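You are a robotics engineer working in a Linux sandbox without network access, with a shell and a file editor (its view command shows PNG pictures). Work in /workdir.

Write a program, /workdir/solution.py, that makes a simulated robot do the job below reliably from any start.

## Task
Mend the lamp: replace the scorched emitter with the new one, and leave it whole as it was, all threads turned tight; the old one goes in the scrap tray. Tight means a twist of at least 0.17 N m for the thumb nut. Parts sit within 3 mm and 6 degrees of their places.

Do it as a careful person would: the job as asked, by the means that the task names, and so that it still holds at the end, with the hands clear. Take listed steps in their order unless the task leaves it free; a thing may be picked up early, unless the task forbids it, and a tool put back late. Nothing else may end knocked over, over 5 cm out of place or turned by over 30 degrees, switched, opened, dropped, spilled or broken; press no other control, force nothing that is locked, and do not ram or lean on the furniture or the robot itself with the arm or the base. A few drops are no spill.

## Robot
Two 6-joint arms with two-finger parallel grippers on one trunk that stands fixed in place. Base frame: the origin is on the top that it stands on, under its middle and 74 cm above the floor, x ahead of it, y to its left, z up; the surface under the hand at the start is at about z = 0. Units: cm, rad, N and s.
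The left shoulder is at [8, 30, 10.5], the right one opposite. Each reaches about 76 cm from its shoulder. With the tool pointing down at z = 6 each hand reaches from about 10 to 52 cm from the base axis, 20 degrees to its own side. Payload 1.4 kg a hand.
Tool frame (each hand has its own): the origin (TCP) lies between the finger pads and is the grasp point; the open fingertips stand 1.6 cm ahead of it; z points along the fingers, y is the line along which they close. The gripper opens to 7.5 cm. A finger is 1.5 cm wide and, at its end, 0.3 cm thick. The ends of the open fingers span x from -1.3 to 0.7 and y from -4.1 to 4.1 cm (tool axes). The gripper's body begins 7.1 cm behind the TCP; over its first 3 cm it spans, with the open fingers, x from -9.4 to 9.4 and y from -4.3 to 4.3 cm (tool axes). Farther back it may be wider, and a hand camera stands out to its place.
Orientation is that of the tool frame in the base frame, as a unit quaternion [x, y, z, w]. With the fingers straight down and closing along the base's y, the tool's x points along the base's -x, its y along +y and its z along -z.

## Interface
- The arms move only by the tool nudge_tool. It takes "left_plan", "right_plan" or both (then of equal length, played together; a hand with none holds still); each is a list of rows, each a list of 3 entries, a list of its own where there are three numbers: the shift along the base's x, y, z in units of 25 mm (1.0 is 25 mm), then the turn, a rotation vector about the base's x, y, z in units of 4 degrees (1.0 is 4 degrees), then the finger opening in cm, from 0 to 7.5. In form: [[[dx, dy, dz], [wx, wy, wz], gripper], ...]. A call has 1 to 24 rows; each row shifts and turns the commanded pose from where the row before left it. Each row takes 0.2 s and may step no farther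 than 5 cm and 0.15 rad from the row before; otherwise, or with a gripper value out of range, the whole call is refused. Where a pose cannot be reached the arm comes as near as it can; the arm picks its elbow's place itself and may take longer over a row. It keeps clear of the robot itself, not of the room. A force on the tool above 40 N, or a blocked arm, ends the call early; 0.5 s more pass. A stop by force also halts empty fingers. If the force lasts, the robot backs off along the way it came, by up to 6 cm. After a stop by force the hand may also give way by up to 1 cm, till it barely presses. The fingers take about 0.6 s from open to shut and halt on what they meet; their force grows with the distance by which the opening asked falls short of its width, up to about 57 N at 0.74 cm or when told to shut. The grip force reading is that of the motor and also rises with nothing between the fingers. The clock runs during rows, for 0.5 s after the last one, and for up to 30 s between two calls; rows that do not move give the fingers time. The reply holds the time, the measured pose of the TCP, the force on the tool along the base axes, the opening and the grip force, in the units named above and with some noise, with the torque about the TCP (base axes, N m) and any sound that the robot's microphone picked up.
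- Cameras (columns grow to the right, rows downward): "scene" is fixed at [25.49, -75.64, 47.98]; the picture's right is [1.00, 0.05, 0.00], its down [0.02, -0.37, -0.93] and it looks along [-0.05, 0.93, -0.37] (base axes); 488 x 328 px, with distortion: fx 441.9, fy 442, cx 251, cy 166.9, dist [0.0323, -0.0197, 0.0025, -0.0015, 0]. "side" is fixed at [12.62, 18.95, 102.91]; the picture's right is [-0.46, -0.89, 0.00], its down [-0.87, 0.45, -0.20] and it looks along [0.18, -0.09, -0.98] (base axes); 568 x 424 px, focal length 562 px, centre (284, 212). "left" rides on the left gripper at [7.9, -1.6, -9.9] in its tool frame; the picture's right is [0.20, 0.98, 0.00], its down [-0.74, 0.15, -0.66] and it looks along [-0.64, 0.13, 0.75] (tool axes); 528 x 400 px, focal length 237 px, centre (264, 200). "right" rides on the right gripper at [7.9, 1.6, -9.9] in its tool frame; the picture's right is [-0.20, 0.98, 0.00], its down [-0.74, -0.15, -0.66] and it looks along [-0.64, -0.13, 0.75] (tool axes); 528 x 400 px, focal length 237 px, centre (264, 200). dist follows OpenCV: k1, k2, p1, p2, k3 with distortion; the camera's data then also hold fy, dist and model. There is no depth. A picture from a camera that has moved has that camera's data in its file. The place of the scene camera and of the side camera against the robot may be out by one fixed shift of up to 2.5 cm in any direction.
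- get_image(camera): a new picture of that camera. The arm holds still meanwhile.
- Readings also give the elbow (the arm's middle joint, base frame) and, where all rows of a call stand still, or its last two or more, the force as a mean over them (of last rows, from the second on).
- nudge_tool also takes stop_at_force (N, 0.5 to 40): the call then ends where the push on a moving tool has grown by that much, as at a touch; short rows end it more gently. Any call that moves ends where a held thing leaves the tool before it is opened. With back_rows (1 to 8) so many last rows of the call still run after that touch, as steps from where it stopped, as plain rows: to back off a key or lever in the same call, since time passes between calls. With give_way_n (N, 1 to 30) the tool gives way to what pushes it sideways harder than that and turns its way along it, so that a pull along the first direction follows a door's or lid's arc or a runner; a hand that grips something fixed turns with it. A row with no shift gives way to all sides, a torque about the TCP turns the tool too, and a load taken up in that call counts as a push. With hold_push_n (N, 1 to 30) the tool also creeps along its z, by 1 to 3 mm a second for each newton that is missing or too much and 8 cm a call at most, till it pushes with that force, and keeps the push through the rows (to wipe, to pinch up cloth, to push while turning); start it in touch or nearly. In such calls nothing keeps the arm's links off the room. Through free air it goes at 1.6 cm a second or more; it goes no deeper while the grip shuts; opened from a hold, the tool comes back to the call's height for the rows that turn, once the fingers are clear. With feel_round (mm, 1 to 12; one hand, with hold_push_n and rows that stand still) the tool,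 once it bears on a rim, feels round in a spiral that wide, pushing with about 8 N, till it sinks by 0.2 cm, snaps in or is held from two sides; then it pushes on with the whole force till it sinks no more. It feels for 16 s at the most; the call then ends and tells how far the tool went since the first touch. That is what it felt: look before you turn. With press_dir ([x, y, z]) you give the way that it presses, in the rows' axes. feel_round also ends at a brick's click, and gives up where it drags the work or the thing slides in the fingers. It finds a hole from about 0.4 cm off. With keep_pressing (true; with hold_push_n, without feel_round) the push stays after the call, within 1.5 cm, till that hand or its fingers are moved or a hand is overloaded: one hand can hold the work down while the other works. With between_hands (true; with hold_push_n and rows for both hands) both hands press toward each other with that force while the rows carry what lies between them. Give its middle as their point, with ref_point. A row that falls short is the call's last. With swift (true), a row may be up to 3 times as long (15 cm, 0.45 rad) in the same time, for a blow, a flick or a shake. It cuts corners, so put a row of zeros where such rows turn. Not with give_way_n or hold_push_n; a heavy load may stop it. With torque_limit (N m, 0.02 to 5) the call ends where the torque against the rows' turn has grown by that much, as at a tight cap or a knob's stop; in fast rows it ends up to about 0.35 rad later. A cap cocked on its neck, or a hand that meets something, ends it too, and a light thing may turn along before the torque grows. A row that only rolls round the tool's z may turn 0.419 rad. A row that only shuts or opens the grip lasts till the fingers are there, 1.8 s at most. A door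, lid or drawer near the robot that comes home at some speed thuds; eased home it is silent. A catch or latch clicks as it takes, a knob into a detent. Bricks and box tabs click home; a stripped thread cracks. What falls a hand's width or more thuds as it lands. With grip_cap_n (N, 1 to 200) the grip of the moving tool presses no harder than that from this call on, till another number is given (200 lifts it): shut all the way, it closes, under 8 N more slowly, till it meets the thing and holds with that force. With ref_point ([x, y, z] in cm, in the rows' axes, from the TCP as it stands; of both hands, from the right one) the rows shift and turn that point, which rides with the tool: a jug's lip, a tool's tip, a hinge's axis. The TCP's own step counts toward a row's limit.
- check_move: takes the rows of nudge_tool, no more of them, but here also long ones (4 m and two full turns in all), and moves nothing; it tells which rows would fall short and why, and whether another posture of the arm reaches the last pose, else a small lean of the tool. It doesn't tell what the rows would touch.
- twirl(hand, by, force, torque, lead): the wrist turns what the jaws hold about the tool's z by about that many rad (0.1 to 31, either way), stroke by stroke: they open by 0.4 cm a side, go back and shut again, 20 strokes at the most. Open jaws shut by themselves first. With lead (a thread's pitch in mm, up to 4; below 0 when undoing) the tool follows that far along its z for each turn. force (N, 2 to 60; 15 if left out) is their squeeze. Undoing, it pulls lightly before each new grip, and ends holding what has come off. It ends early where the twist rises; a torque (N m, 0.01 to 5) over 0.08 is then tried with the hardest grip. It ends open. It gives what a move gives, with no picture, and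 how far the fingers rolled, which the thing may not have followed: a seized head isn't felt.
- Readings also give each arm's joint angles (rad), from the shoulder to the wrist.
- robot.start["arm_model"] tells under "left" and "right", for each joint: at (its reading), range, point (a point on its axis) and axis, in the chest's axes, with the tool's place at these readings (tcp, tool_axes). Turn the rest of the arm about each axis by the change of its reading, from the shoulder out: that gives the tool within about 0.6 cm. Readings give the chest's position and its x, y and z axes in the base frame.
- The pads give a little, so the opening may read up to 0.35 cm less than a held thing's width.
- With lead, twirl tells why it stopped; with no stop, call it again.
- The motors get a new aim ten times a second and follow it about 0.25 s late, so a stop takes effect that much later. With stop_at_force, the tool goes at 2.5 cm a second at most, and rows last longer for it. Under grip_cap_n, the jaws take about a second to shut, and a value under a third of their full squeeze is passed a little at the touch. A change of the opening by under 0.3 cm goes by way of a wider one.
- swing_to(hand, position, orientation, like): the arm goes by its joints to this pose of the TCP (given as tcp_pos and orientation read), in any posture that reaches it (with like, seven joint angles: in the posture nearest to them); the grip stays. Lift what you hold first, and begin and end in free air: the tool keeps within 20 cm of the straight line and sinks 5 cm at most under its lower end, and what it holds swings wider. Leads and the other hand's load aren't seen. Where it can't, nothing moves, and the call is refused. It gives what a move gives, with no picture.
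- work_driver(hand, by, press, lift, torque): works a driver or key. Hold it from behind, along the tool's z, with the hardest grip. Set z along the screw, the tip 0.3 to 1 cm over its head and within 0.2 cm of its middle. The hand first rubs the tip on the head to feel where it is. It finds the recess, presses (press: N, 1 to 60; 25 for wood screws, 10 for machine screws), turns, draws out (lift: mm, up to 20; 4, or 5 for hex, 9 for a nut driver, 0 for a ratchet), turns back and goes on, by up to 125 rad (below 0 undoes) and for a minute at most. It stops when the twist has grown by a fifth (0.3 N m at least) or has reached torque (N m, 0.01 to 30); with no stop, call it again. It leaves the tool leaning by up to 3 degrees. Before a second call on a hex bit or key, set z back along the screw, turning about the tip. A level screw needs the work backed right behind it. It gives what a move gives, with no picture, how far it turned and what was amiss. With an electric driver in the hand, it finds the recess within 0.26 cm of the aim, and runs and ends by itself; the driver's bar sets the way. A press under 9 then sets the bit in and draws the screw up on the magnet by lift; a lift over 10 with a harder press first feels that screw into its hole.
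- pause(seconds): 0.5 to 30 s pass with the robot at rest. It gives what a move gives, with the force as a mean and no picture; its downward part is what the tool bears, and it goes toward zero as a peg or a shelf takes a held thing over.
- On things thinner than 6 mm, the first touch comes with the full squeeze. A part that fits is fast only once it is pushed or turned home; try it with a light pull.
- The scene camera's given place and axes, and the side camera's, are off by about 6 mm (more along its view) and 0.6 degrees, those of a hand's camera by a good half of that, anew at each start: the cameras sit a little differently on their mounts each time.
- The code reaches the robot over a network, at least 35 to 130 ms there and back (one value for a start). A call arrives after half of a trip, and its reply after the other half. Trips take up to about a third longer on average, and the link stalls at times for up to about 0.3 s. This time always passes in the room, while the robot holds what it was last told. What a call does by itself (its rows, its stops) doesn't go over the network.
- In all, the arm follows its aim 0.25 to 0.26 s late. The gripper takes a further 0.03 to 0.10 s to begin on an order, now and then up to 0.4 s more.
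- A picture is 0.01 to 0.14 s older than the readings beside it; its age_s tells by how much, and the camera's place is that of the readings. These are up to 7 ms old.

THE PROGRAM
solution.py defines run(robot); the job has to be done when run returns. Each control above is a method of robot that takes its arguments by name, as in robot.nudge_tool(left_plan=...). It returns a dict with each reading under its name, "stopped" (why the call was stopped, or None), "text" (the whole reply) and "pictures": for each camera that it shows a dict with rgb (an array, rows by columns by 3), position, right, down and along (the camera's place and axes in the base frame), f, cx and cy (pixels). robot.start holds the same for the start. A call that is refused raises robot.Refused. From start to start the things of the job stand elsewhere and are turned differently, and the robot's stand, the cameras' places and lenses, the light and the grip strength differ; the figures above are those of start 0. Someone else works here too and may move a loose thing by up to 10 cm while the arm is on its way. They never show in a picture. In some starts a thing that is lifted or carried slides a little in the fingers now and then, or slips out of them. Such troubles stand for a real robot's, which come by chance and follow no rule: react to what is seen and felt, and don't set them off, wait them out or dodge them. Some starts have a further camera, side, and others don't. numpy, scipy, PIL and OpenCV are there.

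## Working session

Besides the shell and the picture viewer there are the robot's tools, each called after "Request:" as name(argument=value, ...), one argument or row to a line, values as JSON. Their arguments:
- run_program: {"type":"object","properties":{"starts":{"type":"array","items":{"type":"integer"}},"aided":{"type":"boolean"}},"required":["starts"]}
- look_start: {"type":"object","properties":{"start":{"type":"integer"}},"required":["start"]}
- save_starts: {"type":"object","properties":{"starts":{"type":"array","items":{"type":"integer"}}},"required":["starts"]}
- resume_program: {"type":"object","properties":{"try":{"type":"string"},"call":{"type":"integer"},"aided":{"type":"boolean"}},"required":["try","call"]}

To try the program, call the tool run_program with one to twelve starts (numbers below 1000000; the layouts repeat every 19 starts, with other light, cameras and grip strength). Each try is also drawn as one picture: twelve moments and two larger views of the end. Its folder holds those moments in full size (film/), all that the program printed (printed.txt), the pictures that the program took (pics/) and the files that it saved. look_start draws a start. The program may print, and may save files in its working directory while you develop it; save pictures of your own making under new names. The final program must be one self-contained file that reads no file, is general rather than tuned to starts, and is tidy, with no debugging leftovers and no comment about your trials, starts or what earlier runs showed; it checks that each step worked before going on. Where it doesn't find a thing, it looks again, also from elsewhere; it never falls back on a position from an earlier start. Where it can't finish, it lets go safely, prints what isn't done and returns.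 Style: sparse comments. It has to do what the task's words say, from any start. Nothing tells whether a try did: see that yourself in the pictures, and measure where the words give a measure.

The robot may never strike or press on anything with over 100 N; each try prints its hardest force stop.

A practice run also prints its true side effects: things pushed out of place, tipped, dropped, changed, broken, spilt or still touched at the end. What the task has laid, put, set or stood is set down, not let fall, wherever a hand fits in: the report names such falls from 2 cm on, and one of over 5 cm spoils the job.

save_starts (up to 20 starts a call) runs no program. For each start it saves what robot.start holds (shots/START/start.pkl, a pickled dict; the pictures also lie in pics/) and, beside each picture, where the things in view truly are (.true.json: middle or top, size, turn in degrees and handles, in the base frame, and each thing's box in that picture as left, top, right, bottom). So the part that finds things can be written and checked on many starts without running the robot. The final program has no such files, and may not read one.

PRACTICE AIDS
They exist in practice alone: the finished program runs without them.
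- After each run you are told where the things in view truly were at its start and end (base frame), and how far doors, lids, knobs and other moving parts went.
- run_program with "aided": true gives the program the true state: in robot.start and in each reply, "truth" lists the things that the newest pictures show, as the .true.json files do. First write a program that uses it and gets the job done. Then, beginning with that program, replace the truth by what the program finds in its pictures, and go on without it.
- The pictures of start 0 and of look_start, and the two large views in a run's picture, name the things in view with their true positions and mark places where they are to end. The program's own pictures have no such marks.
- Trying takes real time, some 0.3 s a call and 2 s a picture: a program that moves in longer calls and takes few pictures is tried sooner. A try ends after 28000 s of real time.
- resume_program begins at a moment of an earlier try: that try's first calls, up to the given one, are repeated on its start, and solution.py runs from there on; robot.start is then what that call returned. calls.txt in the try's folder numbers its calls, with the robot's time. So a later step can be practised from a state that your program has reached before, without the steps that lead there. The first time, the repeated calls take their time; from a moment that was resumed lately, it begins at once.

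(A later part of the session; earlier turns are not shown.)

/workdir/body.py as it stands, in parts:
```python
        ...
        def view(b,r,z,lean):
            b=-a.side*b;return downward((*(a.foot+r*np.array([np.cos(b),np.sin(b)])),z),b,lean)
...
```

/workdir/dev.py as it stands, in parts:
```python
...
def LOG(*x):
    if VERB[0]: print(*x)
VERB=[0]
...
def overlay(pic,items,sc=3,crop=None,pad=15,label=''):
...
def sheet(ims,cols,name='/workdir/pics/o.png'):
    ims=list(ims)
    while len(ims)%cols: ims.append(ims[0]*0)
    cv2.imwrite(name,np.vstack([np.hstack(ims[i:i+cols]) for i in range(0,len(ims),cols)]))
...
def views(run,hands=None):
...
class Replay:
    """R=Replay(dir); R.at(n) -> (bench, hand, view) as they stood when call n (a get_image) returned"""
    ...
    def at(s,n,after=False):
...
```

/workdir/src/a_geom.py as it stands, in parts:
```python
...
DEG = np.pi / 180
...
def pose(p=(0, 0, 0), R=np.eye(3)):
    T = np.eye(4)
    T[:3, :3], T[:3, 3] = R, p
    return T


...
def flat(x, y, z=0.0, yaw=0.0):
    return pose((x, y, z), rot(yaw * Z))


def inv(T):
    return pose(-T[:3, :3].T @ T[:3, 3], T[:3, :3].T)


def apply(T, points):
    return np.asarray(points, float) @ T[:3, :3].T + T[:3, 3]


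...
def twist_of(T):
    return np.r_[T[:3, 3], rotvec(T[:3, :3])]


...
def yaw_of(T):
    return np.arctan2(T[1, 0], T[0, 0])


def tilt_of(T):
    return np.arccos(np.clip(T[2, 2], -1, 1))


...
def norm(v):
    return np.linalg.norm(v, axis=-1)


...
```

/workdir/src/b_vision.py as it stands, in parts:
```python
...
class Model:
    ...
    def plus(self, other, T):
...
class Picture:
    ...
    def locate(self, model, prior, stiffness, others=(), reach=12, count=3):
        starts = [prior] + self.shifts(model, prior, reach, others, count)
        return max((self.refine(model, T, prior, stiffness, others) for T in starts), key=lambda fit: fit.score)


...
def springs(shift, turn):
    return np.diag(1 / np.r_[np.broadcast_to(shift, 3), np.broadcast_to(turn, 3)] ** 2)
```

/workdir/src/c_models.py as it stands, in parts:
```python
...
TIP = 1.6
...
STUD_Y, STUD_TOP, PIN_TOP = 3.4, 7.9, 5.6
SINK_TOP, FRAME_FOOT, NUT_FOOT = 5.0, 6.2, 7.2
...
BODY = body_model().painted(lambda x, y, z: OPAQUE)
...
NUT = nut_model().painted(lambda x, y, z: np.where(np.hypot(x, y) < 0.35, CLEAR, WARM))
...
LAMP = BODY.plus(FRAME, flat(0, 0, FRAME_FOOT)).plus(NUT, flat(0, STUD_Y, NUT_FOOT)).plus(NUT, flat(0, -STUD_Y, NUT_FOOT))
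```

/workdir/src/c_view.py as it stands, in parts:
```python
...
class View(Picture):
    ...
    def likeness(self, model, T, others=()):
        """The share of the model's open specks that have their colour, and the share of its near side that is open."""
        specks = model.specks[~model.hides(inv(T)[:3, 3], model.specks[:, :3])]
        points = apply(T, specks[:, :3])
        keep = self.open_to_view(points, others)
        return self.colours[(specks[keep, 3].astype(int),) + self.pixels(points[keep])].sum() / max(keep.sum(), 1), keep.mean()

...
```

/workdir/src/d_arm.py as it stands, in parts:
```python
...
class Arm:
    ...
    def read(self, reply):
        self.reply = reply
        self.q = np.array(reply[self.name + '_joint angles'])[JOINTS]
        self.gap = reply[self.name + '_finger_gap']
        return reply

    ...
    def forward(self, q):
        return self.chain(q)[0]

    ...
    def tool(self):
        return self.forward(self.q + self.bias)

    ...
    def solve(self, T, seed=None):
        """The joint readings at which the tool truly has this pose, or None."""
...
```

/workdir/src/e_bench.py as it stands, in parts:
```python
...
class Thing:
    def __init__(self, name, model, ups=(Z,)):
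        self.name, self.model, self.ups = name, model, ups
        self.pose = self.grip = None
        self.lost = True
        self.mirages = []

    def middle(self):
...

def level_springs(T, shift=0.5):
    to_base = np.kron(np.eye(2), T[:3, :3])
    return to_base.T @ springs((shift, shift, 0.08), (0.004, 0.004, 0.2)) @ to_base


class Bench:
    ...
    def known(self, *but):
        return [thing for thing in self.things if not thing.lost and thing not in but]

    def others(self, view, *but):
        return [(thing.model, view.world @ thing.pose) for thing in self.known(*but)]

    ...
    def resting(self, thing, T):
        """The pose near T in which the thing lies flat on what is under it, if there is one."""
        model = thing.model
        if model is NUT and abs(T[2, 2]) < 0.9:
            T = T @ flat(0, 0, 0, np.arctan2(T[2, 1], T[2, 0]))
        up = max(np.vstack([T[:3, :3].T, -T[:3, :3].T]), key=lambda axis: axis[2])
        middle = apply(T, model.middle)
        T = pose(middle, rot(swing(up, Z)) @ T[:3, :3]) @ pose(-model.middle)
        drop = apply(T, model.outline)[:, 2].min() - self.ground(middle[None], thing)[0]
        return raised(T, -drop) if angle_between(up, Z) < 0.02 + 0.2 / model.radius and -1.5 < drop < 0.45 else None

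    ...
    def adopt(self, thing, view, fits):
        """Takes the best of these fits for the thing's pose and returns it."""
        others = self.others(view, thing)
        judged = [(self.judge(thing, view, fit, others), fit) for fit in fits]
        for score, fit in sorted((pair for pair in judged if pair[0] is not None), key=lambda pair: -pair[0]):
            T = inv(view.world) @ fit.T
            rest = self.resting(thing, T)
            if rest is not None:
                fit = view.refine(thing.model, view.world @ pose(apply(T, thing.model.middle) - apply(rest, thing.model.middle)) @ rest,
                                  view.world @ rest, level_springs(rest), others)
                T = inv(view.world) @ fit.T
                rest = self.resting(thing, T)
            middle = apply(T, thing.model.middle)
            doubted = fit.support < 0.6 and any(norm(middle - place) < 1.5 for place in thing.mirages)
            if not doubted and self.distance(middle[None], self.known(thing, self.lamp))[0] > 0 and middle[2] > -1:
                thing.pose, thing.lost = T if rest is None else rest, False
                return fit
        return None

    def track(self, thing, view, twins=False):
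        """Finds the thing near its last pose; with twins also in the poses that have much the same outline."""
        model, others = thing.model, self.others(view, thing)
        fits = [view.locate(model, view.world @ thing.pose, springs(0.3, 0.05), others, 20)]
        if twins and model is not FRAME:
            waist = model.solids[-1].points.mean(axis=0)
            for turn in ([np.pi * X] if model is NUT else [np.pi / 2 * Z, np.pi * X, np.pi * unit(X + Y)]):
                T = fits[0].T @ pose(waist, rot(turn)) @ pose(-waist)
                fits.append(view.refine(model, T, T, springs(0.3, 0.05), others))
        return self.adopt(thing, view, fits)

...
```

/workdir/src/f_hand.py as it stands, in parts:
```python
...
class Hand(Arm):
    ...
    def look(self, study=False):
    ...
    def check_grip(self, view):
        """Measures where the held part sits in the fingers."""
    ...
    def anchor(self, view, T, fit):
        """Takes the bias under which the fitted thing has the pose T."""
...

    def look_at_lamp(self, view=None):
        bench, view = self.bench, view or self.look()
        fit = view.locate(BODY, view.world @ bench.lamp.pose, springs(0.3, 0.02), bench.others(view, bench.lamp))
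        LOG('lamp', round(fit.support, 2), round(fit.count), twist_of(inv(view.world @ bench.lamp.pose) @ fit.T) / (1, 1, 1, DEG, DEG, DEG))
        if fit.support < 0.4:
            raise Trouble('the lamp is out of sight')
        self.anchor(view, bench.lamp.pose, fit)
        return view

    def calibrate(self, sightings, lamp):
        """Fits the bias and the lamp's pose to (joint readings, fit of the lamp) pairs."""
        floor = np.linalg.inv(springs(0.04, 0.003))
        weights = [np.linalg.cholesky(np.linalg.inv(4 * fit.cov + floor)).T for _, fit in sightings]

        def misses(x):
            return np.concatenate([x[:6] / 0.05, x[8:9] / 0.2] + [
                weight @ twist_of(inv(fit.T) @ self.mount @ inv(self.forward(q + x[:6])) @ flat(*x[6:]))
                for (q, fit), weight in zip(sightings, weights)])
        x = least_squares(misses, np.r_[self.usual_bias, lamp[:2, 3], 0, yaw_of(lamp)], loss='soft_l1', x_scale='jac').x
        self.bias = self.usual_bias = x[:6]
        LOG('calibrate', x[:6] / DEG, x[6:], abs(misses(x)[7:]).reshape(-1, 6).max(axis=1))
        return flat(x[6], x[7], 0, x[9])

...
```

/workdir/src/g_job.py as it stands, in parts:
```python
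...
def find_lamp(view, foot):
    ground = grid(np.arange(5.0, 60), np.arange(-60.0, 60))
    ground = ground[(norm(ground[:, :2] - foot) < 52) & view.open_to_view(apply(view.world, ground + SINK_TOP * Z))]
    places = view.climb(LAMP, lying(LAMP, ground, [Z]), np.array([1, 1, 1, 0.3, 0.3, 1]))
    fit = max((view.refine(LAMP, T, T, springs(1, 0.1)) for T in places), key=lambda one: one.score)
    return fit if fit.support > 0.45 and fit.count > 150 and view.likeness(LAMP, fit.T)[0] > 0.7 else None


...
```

```bash
cd /workdir && cat > y1.py <<'E'
from dev import *
import sys,re
run=sys.argv[1]
R=Replay(run)
calls=sorted({int(l.split()[0]) for l in open(glob.glob(f'runs/{run}*')[0]+'/out.txt') if ' lamp ' in l and l.split()[2]=='lamp'})
rows=[]
for n in calls:
    b,h,v=R.at(n)
    m=BODY;on=[]
    for t in b.known(b.lamp,h.held):
        L=inv(b.lamp.pose)@t.pose
        if abs(L[0,3])<0.5 and abs(L[1,3])<4 and 4<L[2,3]<8.2 and t.model is not NUT: m=m.plus(t.model,L);on.append(t)
    P0=v.world@b.lamp.pose
    f=v.locate(m,P0,springs(0.3,0.02),b.others(v,b.lamp,*on))
    q=h.solve(b.lamp.pose@inv(f.T)@h.mount,h.q)
    rows.append(np.r_[n,f.support,f.count,twist_of(inv(P0)@f.T)/(1,1,1,DEG,DEG,DEG),(q-h.q)/DEG,h.q[5]])
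rows=np.array(rows);np.set_printoptions(precision=2)
print(rows[::int(sys.argv[2])]);print(rows.mean(0));print(rows.std(0))
E
python3 y1.py 023_start106 4; python3 y1.py 023_start100 10;python3 y1.py 023_start111 10
```

```text
[[ 29.     0.8  294.    -0.02  -0.1    0.18   0.02   0.3   -0.37  -0.09  -0.38   0.82  -0.71   0.11   0.27  -1.54]
 [ 44.     0.81 246.     0.02  -0.13   0.17  -0.05   0.19  -0.22  -0.1   -0.27   0.69  -0.57   0.12   0.12  -1.53]
 [ 60.     0.81 251.     0.04  -0.22   0.2   -0.19   0.17  -0.3   -0.15  -0.31   0.8   -0.57   0.24   0.15  -1.55]
 [ 80.     0.83 282.     0.01  -0.06   0.16   0.08   0.18  -0.23  -0.1   -0.27   0.66  -0.59  -0.     0.13  -1.53]
 [105.     0.74 244.    -0.01  -0.15   0.26  -0.36   0.24  -0.04   0.12  -0.06   0.78  -0.71   0.44   0.16  -1.55]
 [121.     0.74 242.    -0.    -0.2    0.22  -0.65   0.22   0.03   0.25   0.07   0.63  -0.5    0.65   0.22  -1.55]
 [137.     0.74 245.    -0.03  -0.15   0.2   -0.31   0.26  -0.19   0.08  -0.06   0.63  -0.61   0.4    0.26  -1.56]
 [200.     0.77 236.     0.06  -0.04   0.21   0.21   0.07   0.    -0.14  -0.27   0.75  -0.64  -0.16  -0.14  -1.07]
 [208.     0.77 243.     0.05   0.02   0.17   0.32   0.1    0.01  -0.11  -0.3    0.69  -0.64  -0.24  -0.13  -1.06]
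 [224.     0.9  158.     0.17   0.01   0.19  -0.4   -0.49   0.09   0.28   0.51  -0.09   0.19   0.12   0.19  -1.08]
 [232.     0.89 147.     0.    -0.02   0.14  -0.34  -0.22  -0.     0.14   0.46  -0.16   0.05   0.19   0.14  -1.09]
 [241.     0.72 393.    -0.04  -0.     0.25   0.01   0.78  -0.08   0.27  -0.79   1.47  -1.37   0.35   0.36  -1.09]
 [267.     0.83 178.     0.04   0.1    0.14   0.76   0.32  -0.1   -0.49  -0.55   1.11  -0.96  -0.73  -0.39   1.64]
 [275.     0.82 178.     0.     0.02   0.13   0.53   0.3   -0.26  -0.44  -0.48   0.96  -0.83  -0.5   -0.19   1.63]
 [292.     0.76 223.     0.11   0.17   0.09   0.86   0.21  -0.07  -0.43  -0.53   1.01  -0.77  -0.84  -0.35   1.54]
 [302.     0.76 222.     0.07   0.18   0.06   1.1    0.33  -0.09  -0.61  -0.62   1.11  -0.91  -1.07  -0.51   1.54]
 [315.     0.68 221.     0.07  -0.03   0.27  -0.27   0.13   0.13   0.21  -0.18   0.72  -0.65   0.28   0.08   1.54]
 [362.     0.83 307.     0.03  -0.05   0.2   -0.03  -0.13  -0.02  -0.07   0.12   0.32  -0.31  -0.01  -0.05   1.51]
 [373.     0.78 290.     0.09   0.09   0.16   0.    -0.15   0.09   0.17   0.1    0.26  -0.22  -0.05   0.08   1.55]
 [386.     0.83 289.     0.06  -0.08   0.15  -0.14  -0.11  -0.09  -0.04   0.04   0.3   -0.2    0.1    0.05   1.55]
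 [400.     0.79 290.     0.09   0.03   0.17  -0.07  -0.07   0.16   0.16  -0.01   0.39  -0.3    0.05  -0.     1.55]
 [413.     0.79 292.     0.11   0.04   0.19  -0.    -0.31   0.09   0.05   0.22   0.2   -0.13  -0.09  -0.04   1.54]
 [426.     0.79 352.     0.06   0.02   0.14  -0.14  -0.06   0.22   0.19   0.07   0.25  -0.21   0.11  -0.03   0.8 ]
 [465.     0.79 362.     0.03  -0.07   0.2   -0.26  -0.06   0.2    0.11   0.12   0.34  -0.31   0.22  -0.09   0.8 ]
 [489.     0.79 352.    -0.03  -0.18   0.21  -0.2   -0.04  -0.07  -0.19   0.12   0.34  -0.35   0.17  -0.12   0.8 ]]
[257.78   0.79 253.18   0.04  -0.03   0.18   0.02   0.05  -0.04  -0.05  -0.09   0.56  -0.47  -0.02  -0.01   0.12]
[130.     0.05  58.58   0.05   0.1    0.05   0.42   0.22   0.15   0.26   0.3    0.35   0.3    0.4    0.22   1.4 ]
[[ 26.     0.68 364.     0.02   0.07  -0.14   0.16  -0.24   0.13  -0.11   0.26  -0.63   0.66  -0.06   0.03   1.49]
 [ 51.     0.68 365.    -0.01   0.1   -0.13   0.18  -0.01   0.06  -0.04   0.04  -0.36   0.45   0.12   0.02   1.5 ]
 [ 84.     0.65 346.     0.16  -0.05  -0.04   0.35  -0.26  -0.22   0.3    0.4   -0.58   0.61   0.08   0.08   1.49]]
[ 52.9    0.68 355.24   0.04   0.05  -0.07   0.24  -0.21  -0.01   0.02   0.27  -0.51   0.55   0.03   0.01   1.5 ]
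[17.47  0.03 10.7   0.05  0.06  0.04  0.08  0.16  0.14  0.16  0.12  0.09  0.08  0.14  0.09  0.01]
[[ 26.     0.65 362.    -0.01   0.09  -0.13   0.12  -0.15   0.22  -0.15   0.12  -0.43   0.5   -0.02   0.07   1.48]
 [ 57.     0.64 345.     0.02  -0.02  -0.13   0.13  -0.09  -0.04   0.07   0.2   -0.56   0.52   0.03   0.03   1.48]
 [ 92.     0.68 374.     0.05   0.09  -0.03   0.03  -0.32   0.17  -0.23   0.12  -0.2    0.33  -0.2   -0.05   1.5 ]]
[ 64.08   0.66 354.32   0.01   0.03  -0.07   0.1   -0.21   0.05  -0.09   0.21  -0.42   0.43  -0.08  -0.03   1.48]
[24.13  0.03 11.42  0.06  0.06  0.04  0.1   0.08  0.15  0.18  0.1   0.13  0.09  0.11  0.07  0.01]
```

```bash
cd /workdir && cat > y2.py <<'E'
from dev import *
import sys,re
run=sys.argv[1]
R=Replay(run)
calls=[(int(l.split()[0]),float(l.split()[3])) for l in open(glob.glob(f'runs/{run}*')[0]+'/out.txt') if len(l.split())>3 and l.split()[2]=='nut']
np.set_printoptions(precision=2,linewidth=150)
out={}
for n,h0 in calls:
  b,h,v=R.at(n)
  m=BODY;on=[]
  for t in b.known(b.lamp,h.held):
        L=inv(b.lamp.pose)@t.pose
        if abs(L[0,3])<0.5 and abs(L[1,3])<4 and 4<L[2,3]<8.2 and t.model is not NUT: m=m.plus(t.model,L);on.append(t)
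  nut=min(b.nuts,key=lambda t:norm(t.pose[:3,3]-h.tool()[:3,3]))
  s=np.sign((inv(b.lamp.pose)@nut.pose)[1,3])
  for name,K in (('soft',springs(0.3,0.02)),('stiff',springs(0.15,(0.002,0.002,0.004))),('vstiff',springs(0.1,(0.0007,0.0007,0.002)))):
    P0=v.world@b.lamp.pose
    f=v.locate(m,P0,K,b.others(v,b.lamp,*on))
    S=f.T@flat(0,s*STUD_Y,NUT_FOOT)
    g=v.locate(NUT,S@flat(0,0,h0),springs((0.01,0.01,0.2),0.002),b.others(v,nut),10)
    out.setdefault(name,[]).append(np.r_[(inv(S)@g.T)[:3,3],g.support,f.support])
for k,r in out.items():
    r=np.array(r);print(k,r[:,2]);print(r.mean(0),r.std(0),r.min(0))
E
python3 y2.py 023_start106; python3 y2.py 023_start100;python3 y2.py 023_start111
```

```text
soft [ 0.06  0.04  0.09  0.15  0.2   0.26  0.3   0.37  0.43  0.47  0.49  0.52  0.59  0.65  0.11  0.07  0.12  0.18  0.22  0.27  0.33  0.38  0.44  0.49
  0.55  0.6   0.66  0.57  0.52  0.48  0.44  0.41  0.41  0.38  0.32  0.26  0.14  0.11  0.04  0.09  0.06  0.57  0.51  0.46  0.4   0.39  0.4   0.34
  0.29  0.24  0.18  0.19  0.13  0.09  0.04  0.02  0.03  0.    0.06  0.06 -0.01 -0.    0.04  0.04  0.02 -0.  ]
[ 0.   -0.    0.27  0.75  0.78] [0.01 0.   0.2  0.03 0.04] [-0.03 -0.01 -0.01  0.67  0.68]
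stiff [0.06 0.04 0.09 0.15 0.19 0.26 0.3  0.36 0.42 0.47 0.49 0.52 0.59 0.65 0.08 0.07 0.12 0.16 0.22 0.28 0.33 0.38 0.43 0.49 0.55 0.6  0.66 0.58 0.52
 0.5  0.44 0.41 0.41 0.39 0.35 0.29 0.14 0.1  0.04 0.09 0.06 0.57 0.51 0.46 0.41 0.4  0.41 0.35 0.29 0.24 0.19 0.19 0.14 0.09 0.04 0.02 0.03 0.01
 0.06 0.06 0.   0.01 0.04 0.04 0.02 0.  ]
[ 0.   -0.    0.27  0.75  0.78] [0.01 0.   0.2  0.03 0.04] [-0.02 -0.01  0.    0.68  0.68]
vstiff [0.06 0.05 0.09 0.15 0.19 0.26 0.3  0.35 0.41 0.47 0.49 0.53 0.59 0.64 0.09 0.07 0.13 0.17 0.23 0.29 0.34 0.39 0.44 0.5  0.56 0.6  0.66 0.58 0.52
 0.52 0.44 0.41 0.39 0.39 0.34 0.3  0.14 0.23 0.04 0.1  0.06 0.57 0.51 0.46 0.41 0.41 0.42 0.35 0.29 0.24 0.19 0.2  0.15 0.09 0.04 0.03 0.03 0.01
 0.06 0.06 0.01 0.02 0.04 0.04 0.02 0.01]
[ 0.   -0.    0.28  0.75  0.77] [0.01 0.   0.2  0.03 0.04] [-0.02 -0.01  0.01  0.69  0.67]
soft [0.04 0.04 0.03 0.02 0.04 0.04 0.03 0.03 0.07 0.12 0.17 0.23 0.28 0.34 0.38 0.42]
[ 0.   -0.    0.14  0.64  0.69] [0.   0.   0.14 0.04 0.04] [-0.   -0.01  0.02  0.55  0.65]
stiff [0.04 0.03 0.03 0.03 0.04 0.04 0.03 0.03 0.07 0.13 0.18 0.23 0.29 0.34 0.39 0.43]
[ 0.   -0.    0.15  0.64  0.69] [0.   0.   0.14 0.04 0.03] [-0.01 -0.01  0.03  0.55  0.64]
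vstiff [0.04 0.03 0.03 0.03 0.05 0.04 0.03 0.03 0.07 0.13 0.18 0.24 0.29 0.34 0.4  0.43]
[-0.01 -0.01  0.15  0.64  0.68] [0.   0.   0.14 0.04 0.03] [-0.01 -0.01  0.03  0.55  0.64]
soft [0.04 0.04 0.03 0.02 0.06 0.11 0.19 0.17 0.24 0.22 0.28 0.35 0.32 0.37 0.46 0.44 0.46]
[ 0.01 -0.    0.22  0.64  0.67] [0.   0.   0.15 0.03 0.03] [-0.   -0.01  0.02  0.59  0.63]
stiff [0.04 0.03 0.02 0.02 0.06 0.11 0.19 0.17 0.23 0.22 0.28 0.35 0.32 0.37 0.45 0.44 0.46]
[ 0.   -0.    0.22  0.64  0.67] [0.01 0.   0.15 0.03 0.03] [-0.01 -0.01  0.02  0.59  0.63]
vstiff [0.04 0.03 0.02 0.02 0.06 0.11 0.18 0.17 0.23 0.22 0.28 0.34 0.32 0.38 0.45 0.44 0.45]
[-0.   -0.01  0.22  0.65  0.66] [0.01 0.   0.15 0.03 0.03] [-0.02 -0.01  0.02  0.58  0.63]
```

```bash
cd /workdir && cat > y3.py <<'E'
from dev import *
R=Replay('023_start106');ims=[]
for n in (306,312):
  b,h,v=R.at(n)
  m=BODY;on=[]
  for t in b.known(b.lamp,h.held):
        L=inv(b.lamp.pose)@t.pose
        if abs(L[0,3])<0.5 and abs(L[1,3])<4 and 4<L[2,3]<8.2 and t.model is not NUT: m=m.plus(t.model,L);on.append(t)
  oth=b.others(v,b.lamp,*on)
  f=v.locate(m,v.world@b.lamp.pose,springs(0.15,(0.002,0.002,0.004)),oth)
  print(twist_of(inv(v.world@b.lamp.pose)@f.T)/(1,1,1,DEG,DEG,DEG),f.support)
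  ims.append(overlay(v,[(m,f.T,oth)],2,(100,60,460,400)))
sheet(ims,2)
E
python3 y3.py
```

```text
[0.114 0.01  0.101 0.215 0.19  0.049] 0.7317202543878534
[-0.037 -0.101  0.249 -0.058  0.135 -0.089] 0.6811583602070682
```

View /workdir/pics/o.png

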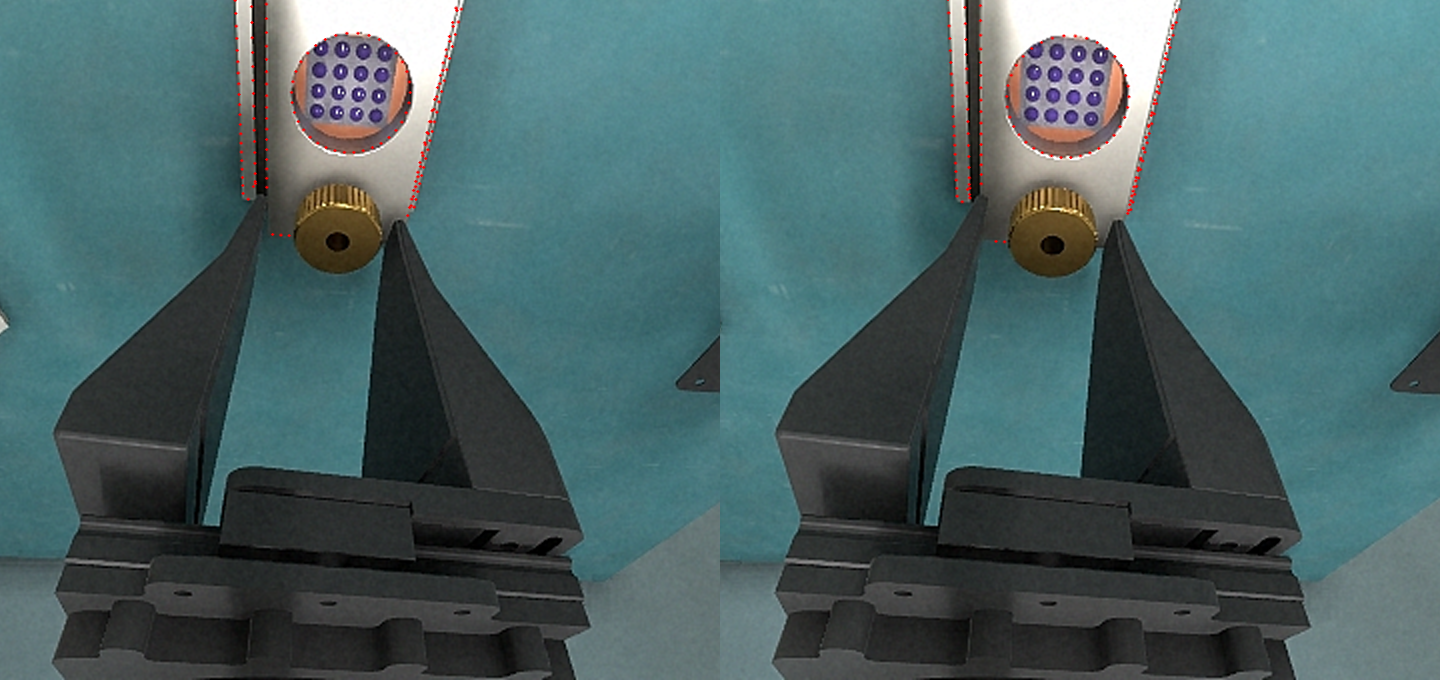

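```bash
cd /workdir && cp -r src src_023 && python3 - <<'E'
import re
def sub(f,a,b,n=1):
    s=open('src/'+f).read();assert s.count(a)==n,(f,a,s.count(a));open('src/'+f,'w').write(s.replace(a,b))
# bench
sub('e_bench.py',"        self.lost = True\n        self.mirages = []\n","        self.lost, self.mounted = True, False\n        self.mirages = []\n")
sub('e_bench.py',"springs((shift, shift, 0.08), (0.004, 0.004, 0.2))","springs((0.5, 0.5, 0.25), (0.005, 0.005, 0.2))")
sub('e_bench.py',"def level_springs(T, shift=0.5):","def level_springs(T):")
sub('e_bench.py',"-1.5 < drop < 0.45","-1.5 < drop < 0.9")
sub('e_bench.py',"""key=lambda pair: -pair[0]):
            T = inv(view.world) @ fit.T
""","""key=lambda pair: -pair[0]):
            if thing.pose is not None:
                spin = yaw_of(inv(fit.T) @ view.world @ thing.pose)
                fit.T = fit.T @ flat(0, 0, 0, spin if thing.model is NUT else np.pi * round(spin / np.pi))
            T = inv(view.world) @ fit.T
""")
sub('e_bench.py',"view.world @ thing.pose, springs(0.3, 0.05), others, 20)]","view.world @ thing.pose, springs(0.3, 0.12 / model.radius), others, 20)]")
# hand
sub('f_hand.py',"""        fit = view.locate(BODY, view.world @ bench.lamp.pose, springs(0.3, 0.02), bench.others(view, bench.lamp))
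""","""        model, mounted = BODY, [thing for thing in bench.known() if thing.mounted]
        for thing in mounted:
            model = model.plus(thing.model, inv(bench.lamp.pose) @ thing.pose)
        fit = view.locate(model, view.world @ bench.lamp.pose, springs(0.15, (0.002, 0.002, 0.004)),
                          bench.others(view, bench.lamp, *mounted))
""")
sub('f_hand.py',"    def look_at_lamp(self, view=None):\n        bench, view = self.bench, view or self.look()","    def look_at_lamp(self):\n        bench, view = self.bench, self.look()")
sub('f_hand.py',"[x[:6] / 0.05, x[8:9] / 0.2]","[x[:6] / 0.05]")
sub('f_hand.py',"@ flat(*x[6:]))","@ flat(x[6], x[7], 0, x[8]))")
sub('f_hand.py',"lamp[:2, 3], 0, yaw_of(lamp)]","lamp[:2, 3], yaw_of(lamp)]")
sub('f_hand.py',"return flat(x[6], x[7], 0, x[9])","return flat(x[6], x[7], 0, x[8])")
E
cat > y4.py <<'E'
from dev import *
VERB[0]=0
for run in ('023_start106','023_start100','023_start111'):
    R=Replay(run);lines=[l.split() for l in open(f'runs/{run}/out.txt')]
    cal=[int(l[0]) for l in lines if len(l)>2 and l[2]=='calibrate'];lam=[int(l[0]) for l in lines if len(l)>2 and l[2]=='lamp']
    b,h,v=R.at(lam[0]);L=b.lamp.pose;ub=h.usual_bias;mount=h.mount;S=[]
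    for n in cal:
        b,h,v=R.at(n);w=mount@inv(h.forward(h.q+ub));S.append((h.q,v.locate(LAMP,w@L,springs(1,.05))))
    h.mount=mount;h.usual_bias=ub;VERB[0]=1;L2=h.calibrate(S,L);VERB[0]=0;ub2=h.usual_bias;print(ub/DEG,L[:3,3]);rows=[]
    for n in lam[::3]:
        b,h,v=R.at(n);m=BODY;on=[]
        for t in b.known(b.lamp,h.held):
            T=inv(L)@t.pose
            if abs(T[0,3])<0.5 and abs(T[1,3])<4 and 4<T[2,3]<8.2 and t.model is not NUT: m=m.plus(t.model,T);on.append(t)
        f=v.locate(m,v.world@L,springs(0.3,0.02),b.others(v,b.lamp,*on))
        rows.append(twist_of(inv(mount@inv(h.forward(h.q+ub2))@L2)@f.T)/(1,1,1,DEG,DEG,DEG))
    print(np.mean(rows,0),np.std(rows,0))
R=Replay('023_start106')
for n,i in ((161,2),(174,3),(191,4),(219,2),(245,5),(256,5),(334,6),(355,6)):
    b,h,v=R.at(n);t=b.things[i];f=b.track(t,v);h.anchor(v,t.pose,f);print(n,t.name,round(f.support,2),apply(inv(t.pose)@h.tool(),TIP*Z))
b,h,v=R.at(179);h.check_grip(v);f=b.track(b.tray,v);print(f.support,twist_of(inv(v.world)@f.T))
E
python3 y4.py
```

```text
Traceback (most recent call last):
  File "/workdir/y4.py", line 9, in <module>
    h.mount=mount;h.usual_bias=ub;VERB[0]=1;L2=h.calibrate(S,L);VERB[0]=0;ub2=h.usual_bias;print(ub/DEG,L[:3,3]);rows=[]
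                                               ~~~~~~~~~~~^^^^^
  File "/workdir/src/f_hand.py", line 87, in calibrate
    LOG('calibrate', x[:6] / DEG, x[6:], abs(misses(x)[7:]).reshape(-1, 6).max(axis=1))
                                         ~~~~~~~~~~~~~~~~~~~~~~~~~~^^^^^^^
ValueError: cannot reshape array of size 41 into shape (6)
```

```bash
cd /workdir && sed -i 's/misses(x)\[7:\]/misses(x)[6:]/' src/f_hand.py && python3 y4.py
```

```text
calibrate [-0.    -0.196  0.249  1.078  1.349  0.243] [33.346 19.861  0.01 ] [3.413 2.68  2.507 1.624 1.194 3.68  3.032]
[ 0.    -0.18  -0.182  1.471  1.349  0.149] [33.355 19.854  0.   ]
[ 0.011 -0.032 -0.003  0.024  0.048 -0.068] [0.058 0.089 0.051 0.394 0.238 0.157]
calibrate [ 0.    -0.109  0.431  0.528  1.341  4.794] [28.663 -5.388 -0.002] [2.28  3.901 5.462 1.106 3.859 2.058 1.374]
[ 0.    -0.126  0.594  0.386  1.338  4.736] [28.658 -5.392  0.   ]
[ 0.038  0.071 -0.01   0.264 -0.226  0.011] [0.053 0.057 0.04  0.078 0.135 0.138]
calibrate [-0.     0.2    0.288  1.376  1.267  5.584] [28.368 -5.333 -0.001] [1.064 4.458 4.535 0.766 3.111 1.549 1.606]
[0.    0.184 0.418 1.263 1.266 5.549] [28.365 -5.335  0.   ]
[ 0.019  0.034 -0.031  0.104 -0.178  0.041] [0.04  0.052 0.029 0.103 0.048 0.168]
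161 window frame 0.82 [ 0.07  -0.168  0.362]
174 scorched emitter 0.67 [ 0.156 -0.191  0.341]
191 new emitter 0.87 [-0.05  -0.393  0.442]
219 window frame 0.82 [-0.026 -0.123  0.33 ]
245 thumb nut 0.7 [0.165 0.071 0.22 ]
256 thumb nut 0.67 [ 0.182 -0.179  0.29 ]
334 thumb nut 0.71 [0.372 0.002 0.094]
355 thumb nut 0.65 [ 0.224 -0.142  0.046]
0.6122380768694097 [34.512 -9.409  0.649 -0.016  0.004 -1.541]
```

```bash
cd /workdir && python3 - <<'E'
def sub(f,a,b,n=1):
    s=open('src/'+f).read();assert s.count(a)==n,(f,a,s.count(a));open('src/'+f,'w').write(s.replace(a,b))
sub('g_job.py',"- foot) < 52)","- foot) < 46)")
sub('g_job.py',"""    return fit if fit.support > 0.45 and fit.count > 150 and view.likeness(LAMP, fit.T)[0] > 0.7 else None
""","""    T = inv(view.world) @ fit.T
    brass = min(view.likeness(NUT, fit.T @ flat(0, y, NUT_FOOT))[0] for y in (-STUD_Y, STUD_Y))
    LOG('find_lamp', round(fit.support, 2), round(fit.count), round(brass, 2), round(view.likeness(LAMP, fit.T)[0], 2), T[:3, 3], round(tilt_of(T) / DEG, 1))
    upright = tilt_of(T) < 10 * DEG and abs(T[2, 3]) < 4
    return fit if upright and fit.support > 0.45 and fit.count > 150 and brass > 0.35 and view.likeness(LAMP, fit.T)[0] > 0.7 else None
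""")
E
cat > y5.py <<'E'
from dev import *
for run in sorted(glob.glob('runs/02[23]_*')):
    V=views(run);print(run[5:])
    for i,a,mk in V[:3 if run.startswith('runs/022') else 2]:
        v=mk();VERB[0]=1;print('  ',a.name[0],end=' ');f=find_lamp(v,a.foot);VERB[0]=0
        if f and (inv(v.world)@f.T)[1,3]*a.side>-2: break
E
time python3 y5.py
```

```text
022_start100
   l find_lamp 0.19 202 0.0 0.64 [40.717  1.403  1.979] 3.6
   l find_lamp 0.68 567 0.89 0.92 [28.075 -6.205  0.583] 1.4
   l find_lamp 0.66 333 0.0 0.93 [27.972 -6.969  0.818] 1.7
022_start102
   l find_lamp 0.27 213 0.0 0.49 [40.356  1.923  2.076] 7.4
   l find_lamp 0.58 567 0.9 0.91 [28.915 -5.099 -0.491] 2.1
   l find_lamp 0.59 333 0.0 0.73 [29.576 -5.943  0.498] 2.4
022_start104
   l find_lamp 0.12 156 0.0 0.88 [31.071 55.976  1.042] 21.9
   l find_lamp 0.6 570 0.83 0.86 [29.317 -6.697  1.22 ] 2.3
   l find_lamp 0.57 324 0.0 0.81 [28.37  -7.009  1.132] 3.2
022_start107
   l find_lamp 0.27 252 0.0 0.8 [40.784  2.168  1.094] 10.0
   l find_lamp 0.61 567 0.86 0.89 [28.272 -5.857  0.01 ] 1.2
   l find_lamp 0.61 298 0.0 0.85 [28.636 -6.547  0.51 ] 1.1
022_start108
   l find_lamp 0.77 422 0.96 0.93 [32.397 19.49  -0.866] 3.6
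022_start109
   l find_lamp 0.69 467 0.95 0.93 [33.345 20.652 -0.792] 2.7
022_start110
   l find_lamp 0.31 239 0.0 0.86 [39.521  4.841  3.311] 15.2
   l find_lamp 0.23 556 0.36 0.62 [29.414 -5.31   1.056] 7.0
   l find_lamp 0.22 467 0.0 0.43 [37.737 -0.564  2.292] 6.2
022_start111
   l find_lamp 0.2 310 0.0 0.51 [43.69   2.83   1.525] 7.4
   l find_lamp 0.67 570 0.82 0.88 [27.622 -4.958 -0.552] 4.0
   l find_lamp 0.64 418 0.61 0.78 [27.801 -3.826 -1.579] 4.1
022_start112
   l find_lamp 0.66 416 0.94 0.93 [32.714 18.913 -0.56 ] 3.8
022_start115
   l find_lamp 0.27 226 0.0 0.37 [41.333  2.203  3.476] 2.6
   l find_lamp 0.19 551 0.41 0.62 [32.883 -7.357 -0.391] 1.6
   l find_lamp 0.15 235 0.0 0.41 [30.617 -6.452  2.165] 4.8
022_start116
   l find_lamp 0.27 567 0.15 0.5 [46.271  5.941 -0.978] 14.3
   l find_lamp 0.67 571 0.95 0.94 [28.    -4.735 -0.681] 2.1
   l find_lamp 0.67 386 0.0 0.85 [28.693 -4.527 -0.623] 1.5
022_start117
   l find_lamp 0.29 287 0.0 0.44 [45.678  1.302  2.495] 2.7
   l find_lamp 0.64 571 0.91 0.91 [29.295 -5.638  0.401] 1.3
   l find_lamp 0.64 345 0.57 0.79 [28.793 -5.199  0.261] 1.9
023_start100
   r find_lamp 0.69 563 0.86 0.9 [28.21  -4.959  0.126] 0.9
023_start106
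   r find_lamp 0.5 213 0.0 0.78 [ 48.121 -43.221   1.087] 13.7
   l find_lamp 0.79 509 0.87 0.88 [33.786 18.503  0.131] 1.9
023_start108
   r find_lamp 0.41 251 0.0 0.7 [ 50.13  -43.907   0.548] 10.0
   r find_lamp 0.04 73 0.0 0.0 [ 37.065 -49.103  -0.849] 2.4
023_start111
   r find_lamp 0.67 562 0.85 0.87 [28.302 -4.732  0.4  ] 2.0
real	0m46.963s
user	0m58.140s
sys	0m1.528s
```

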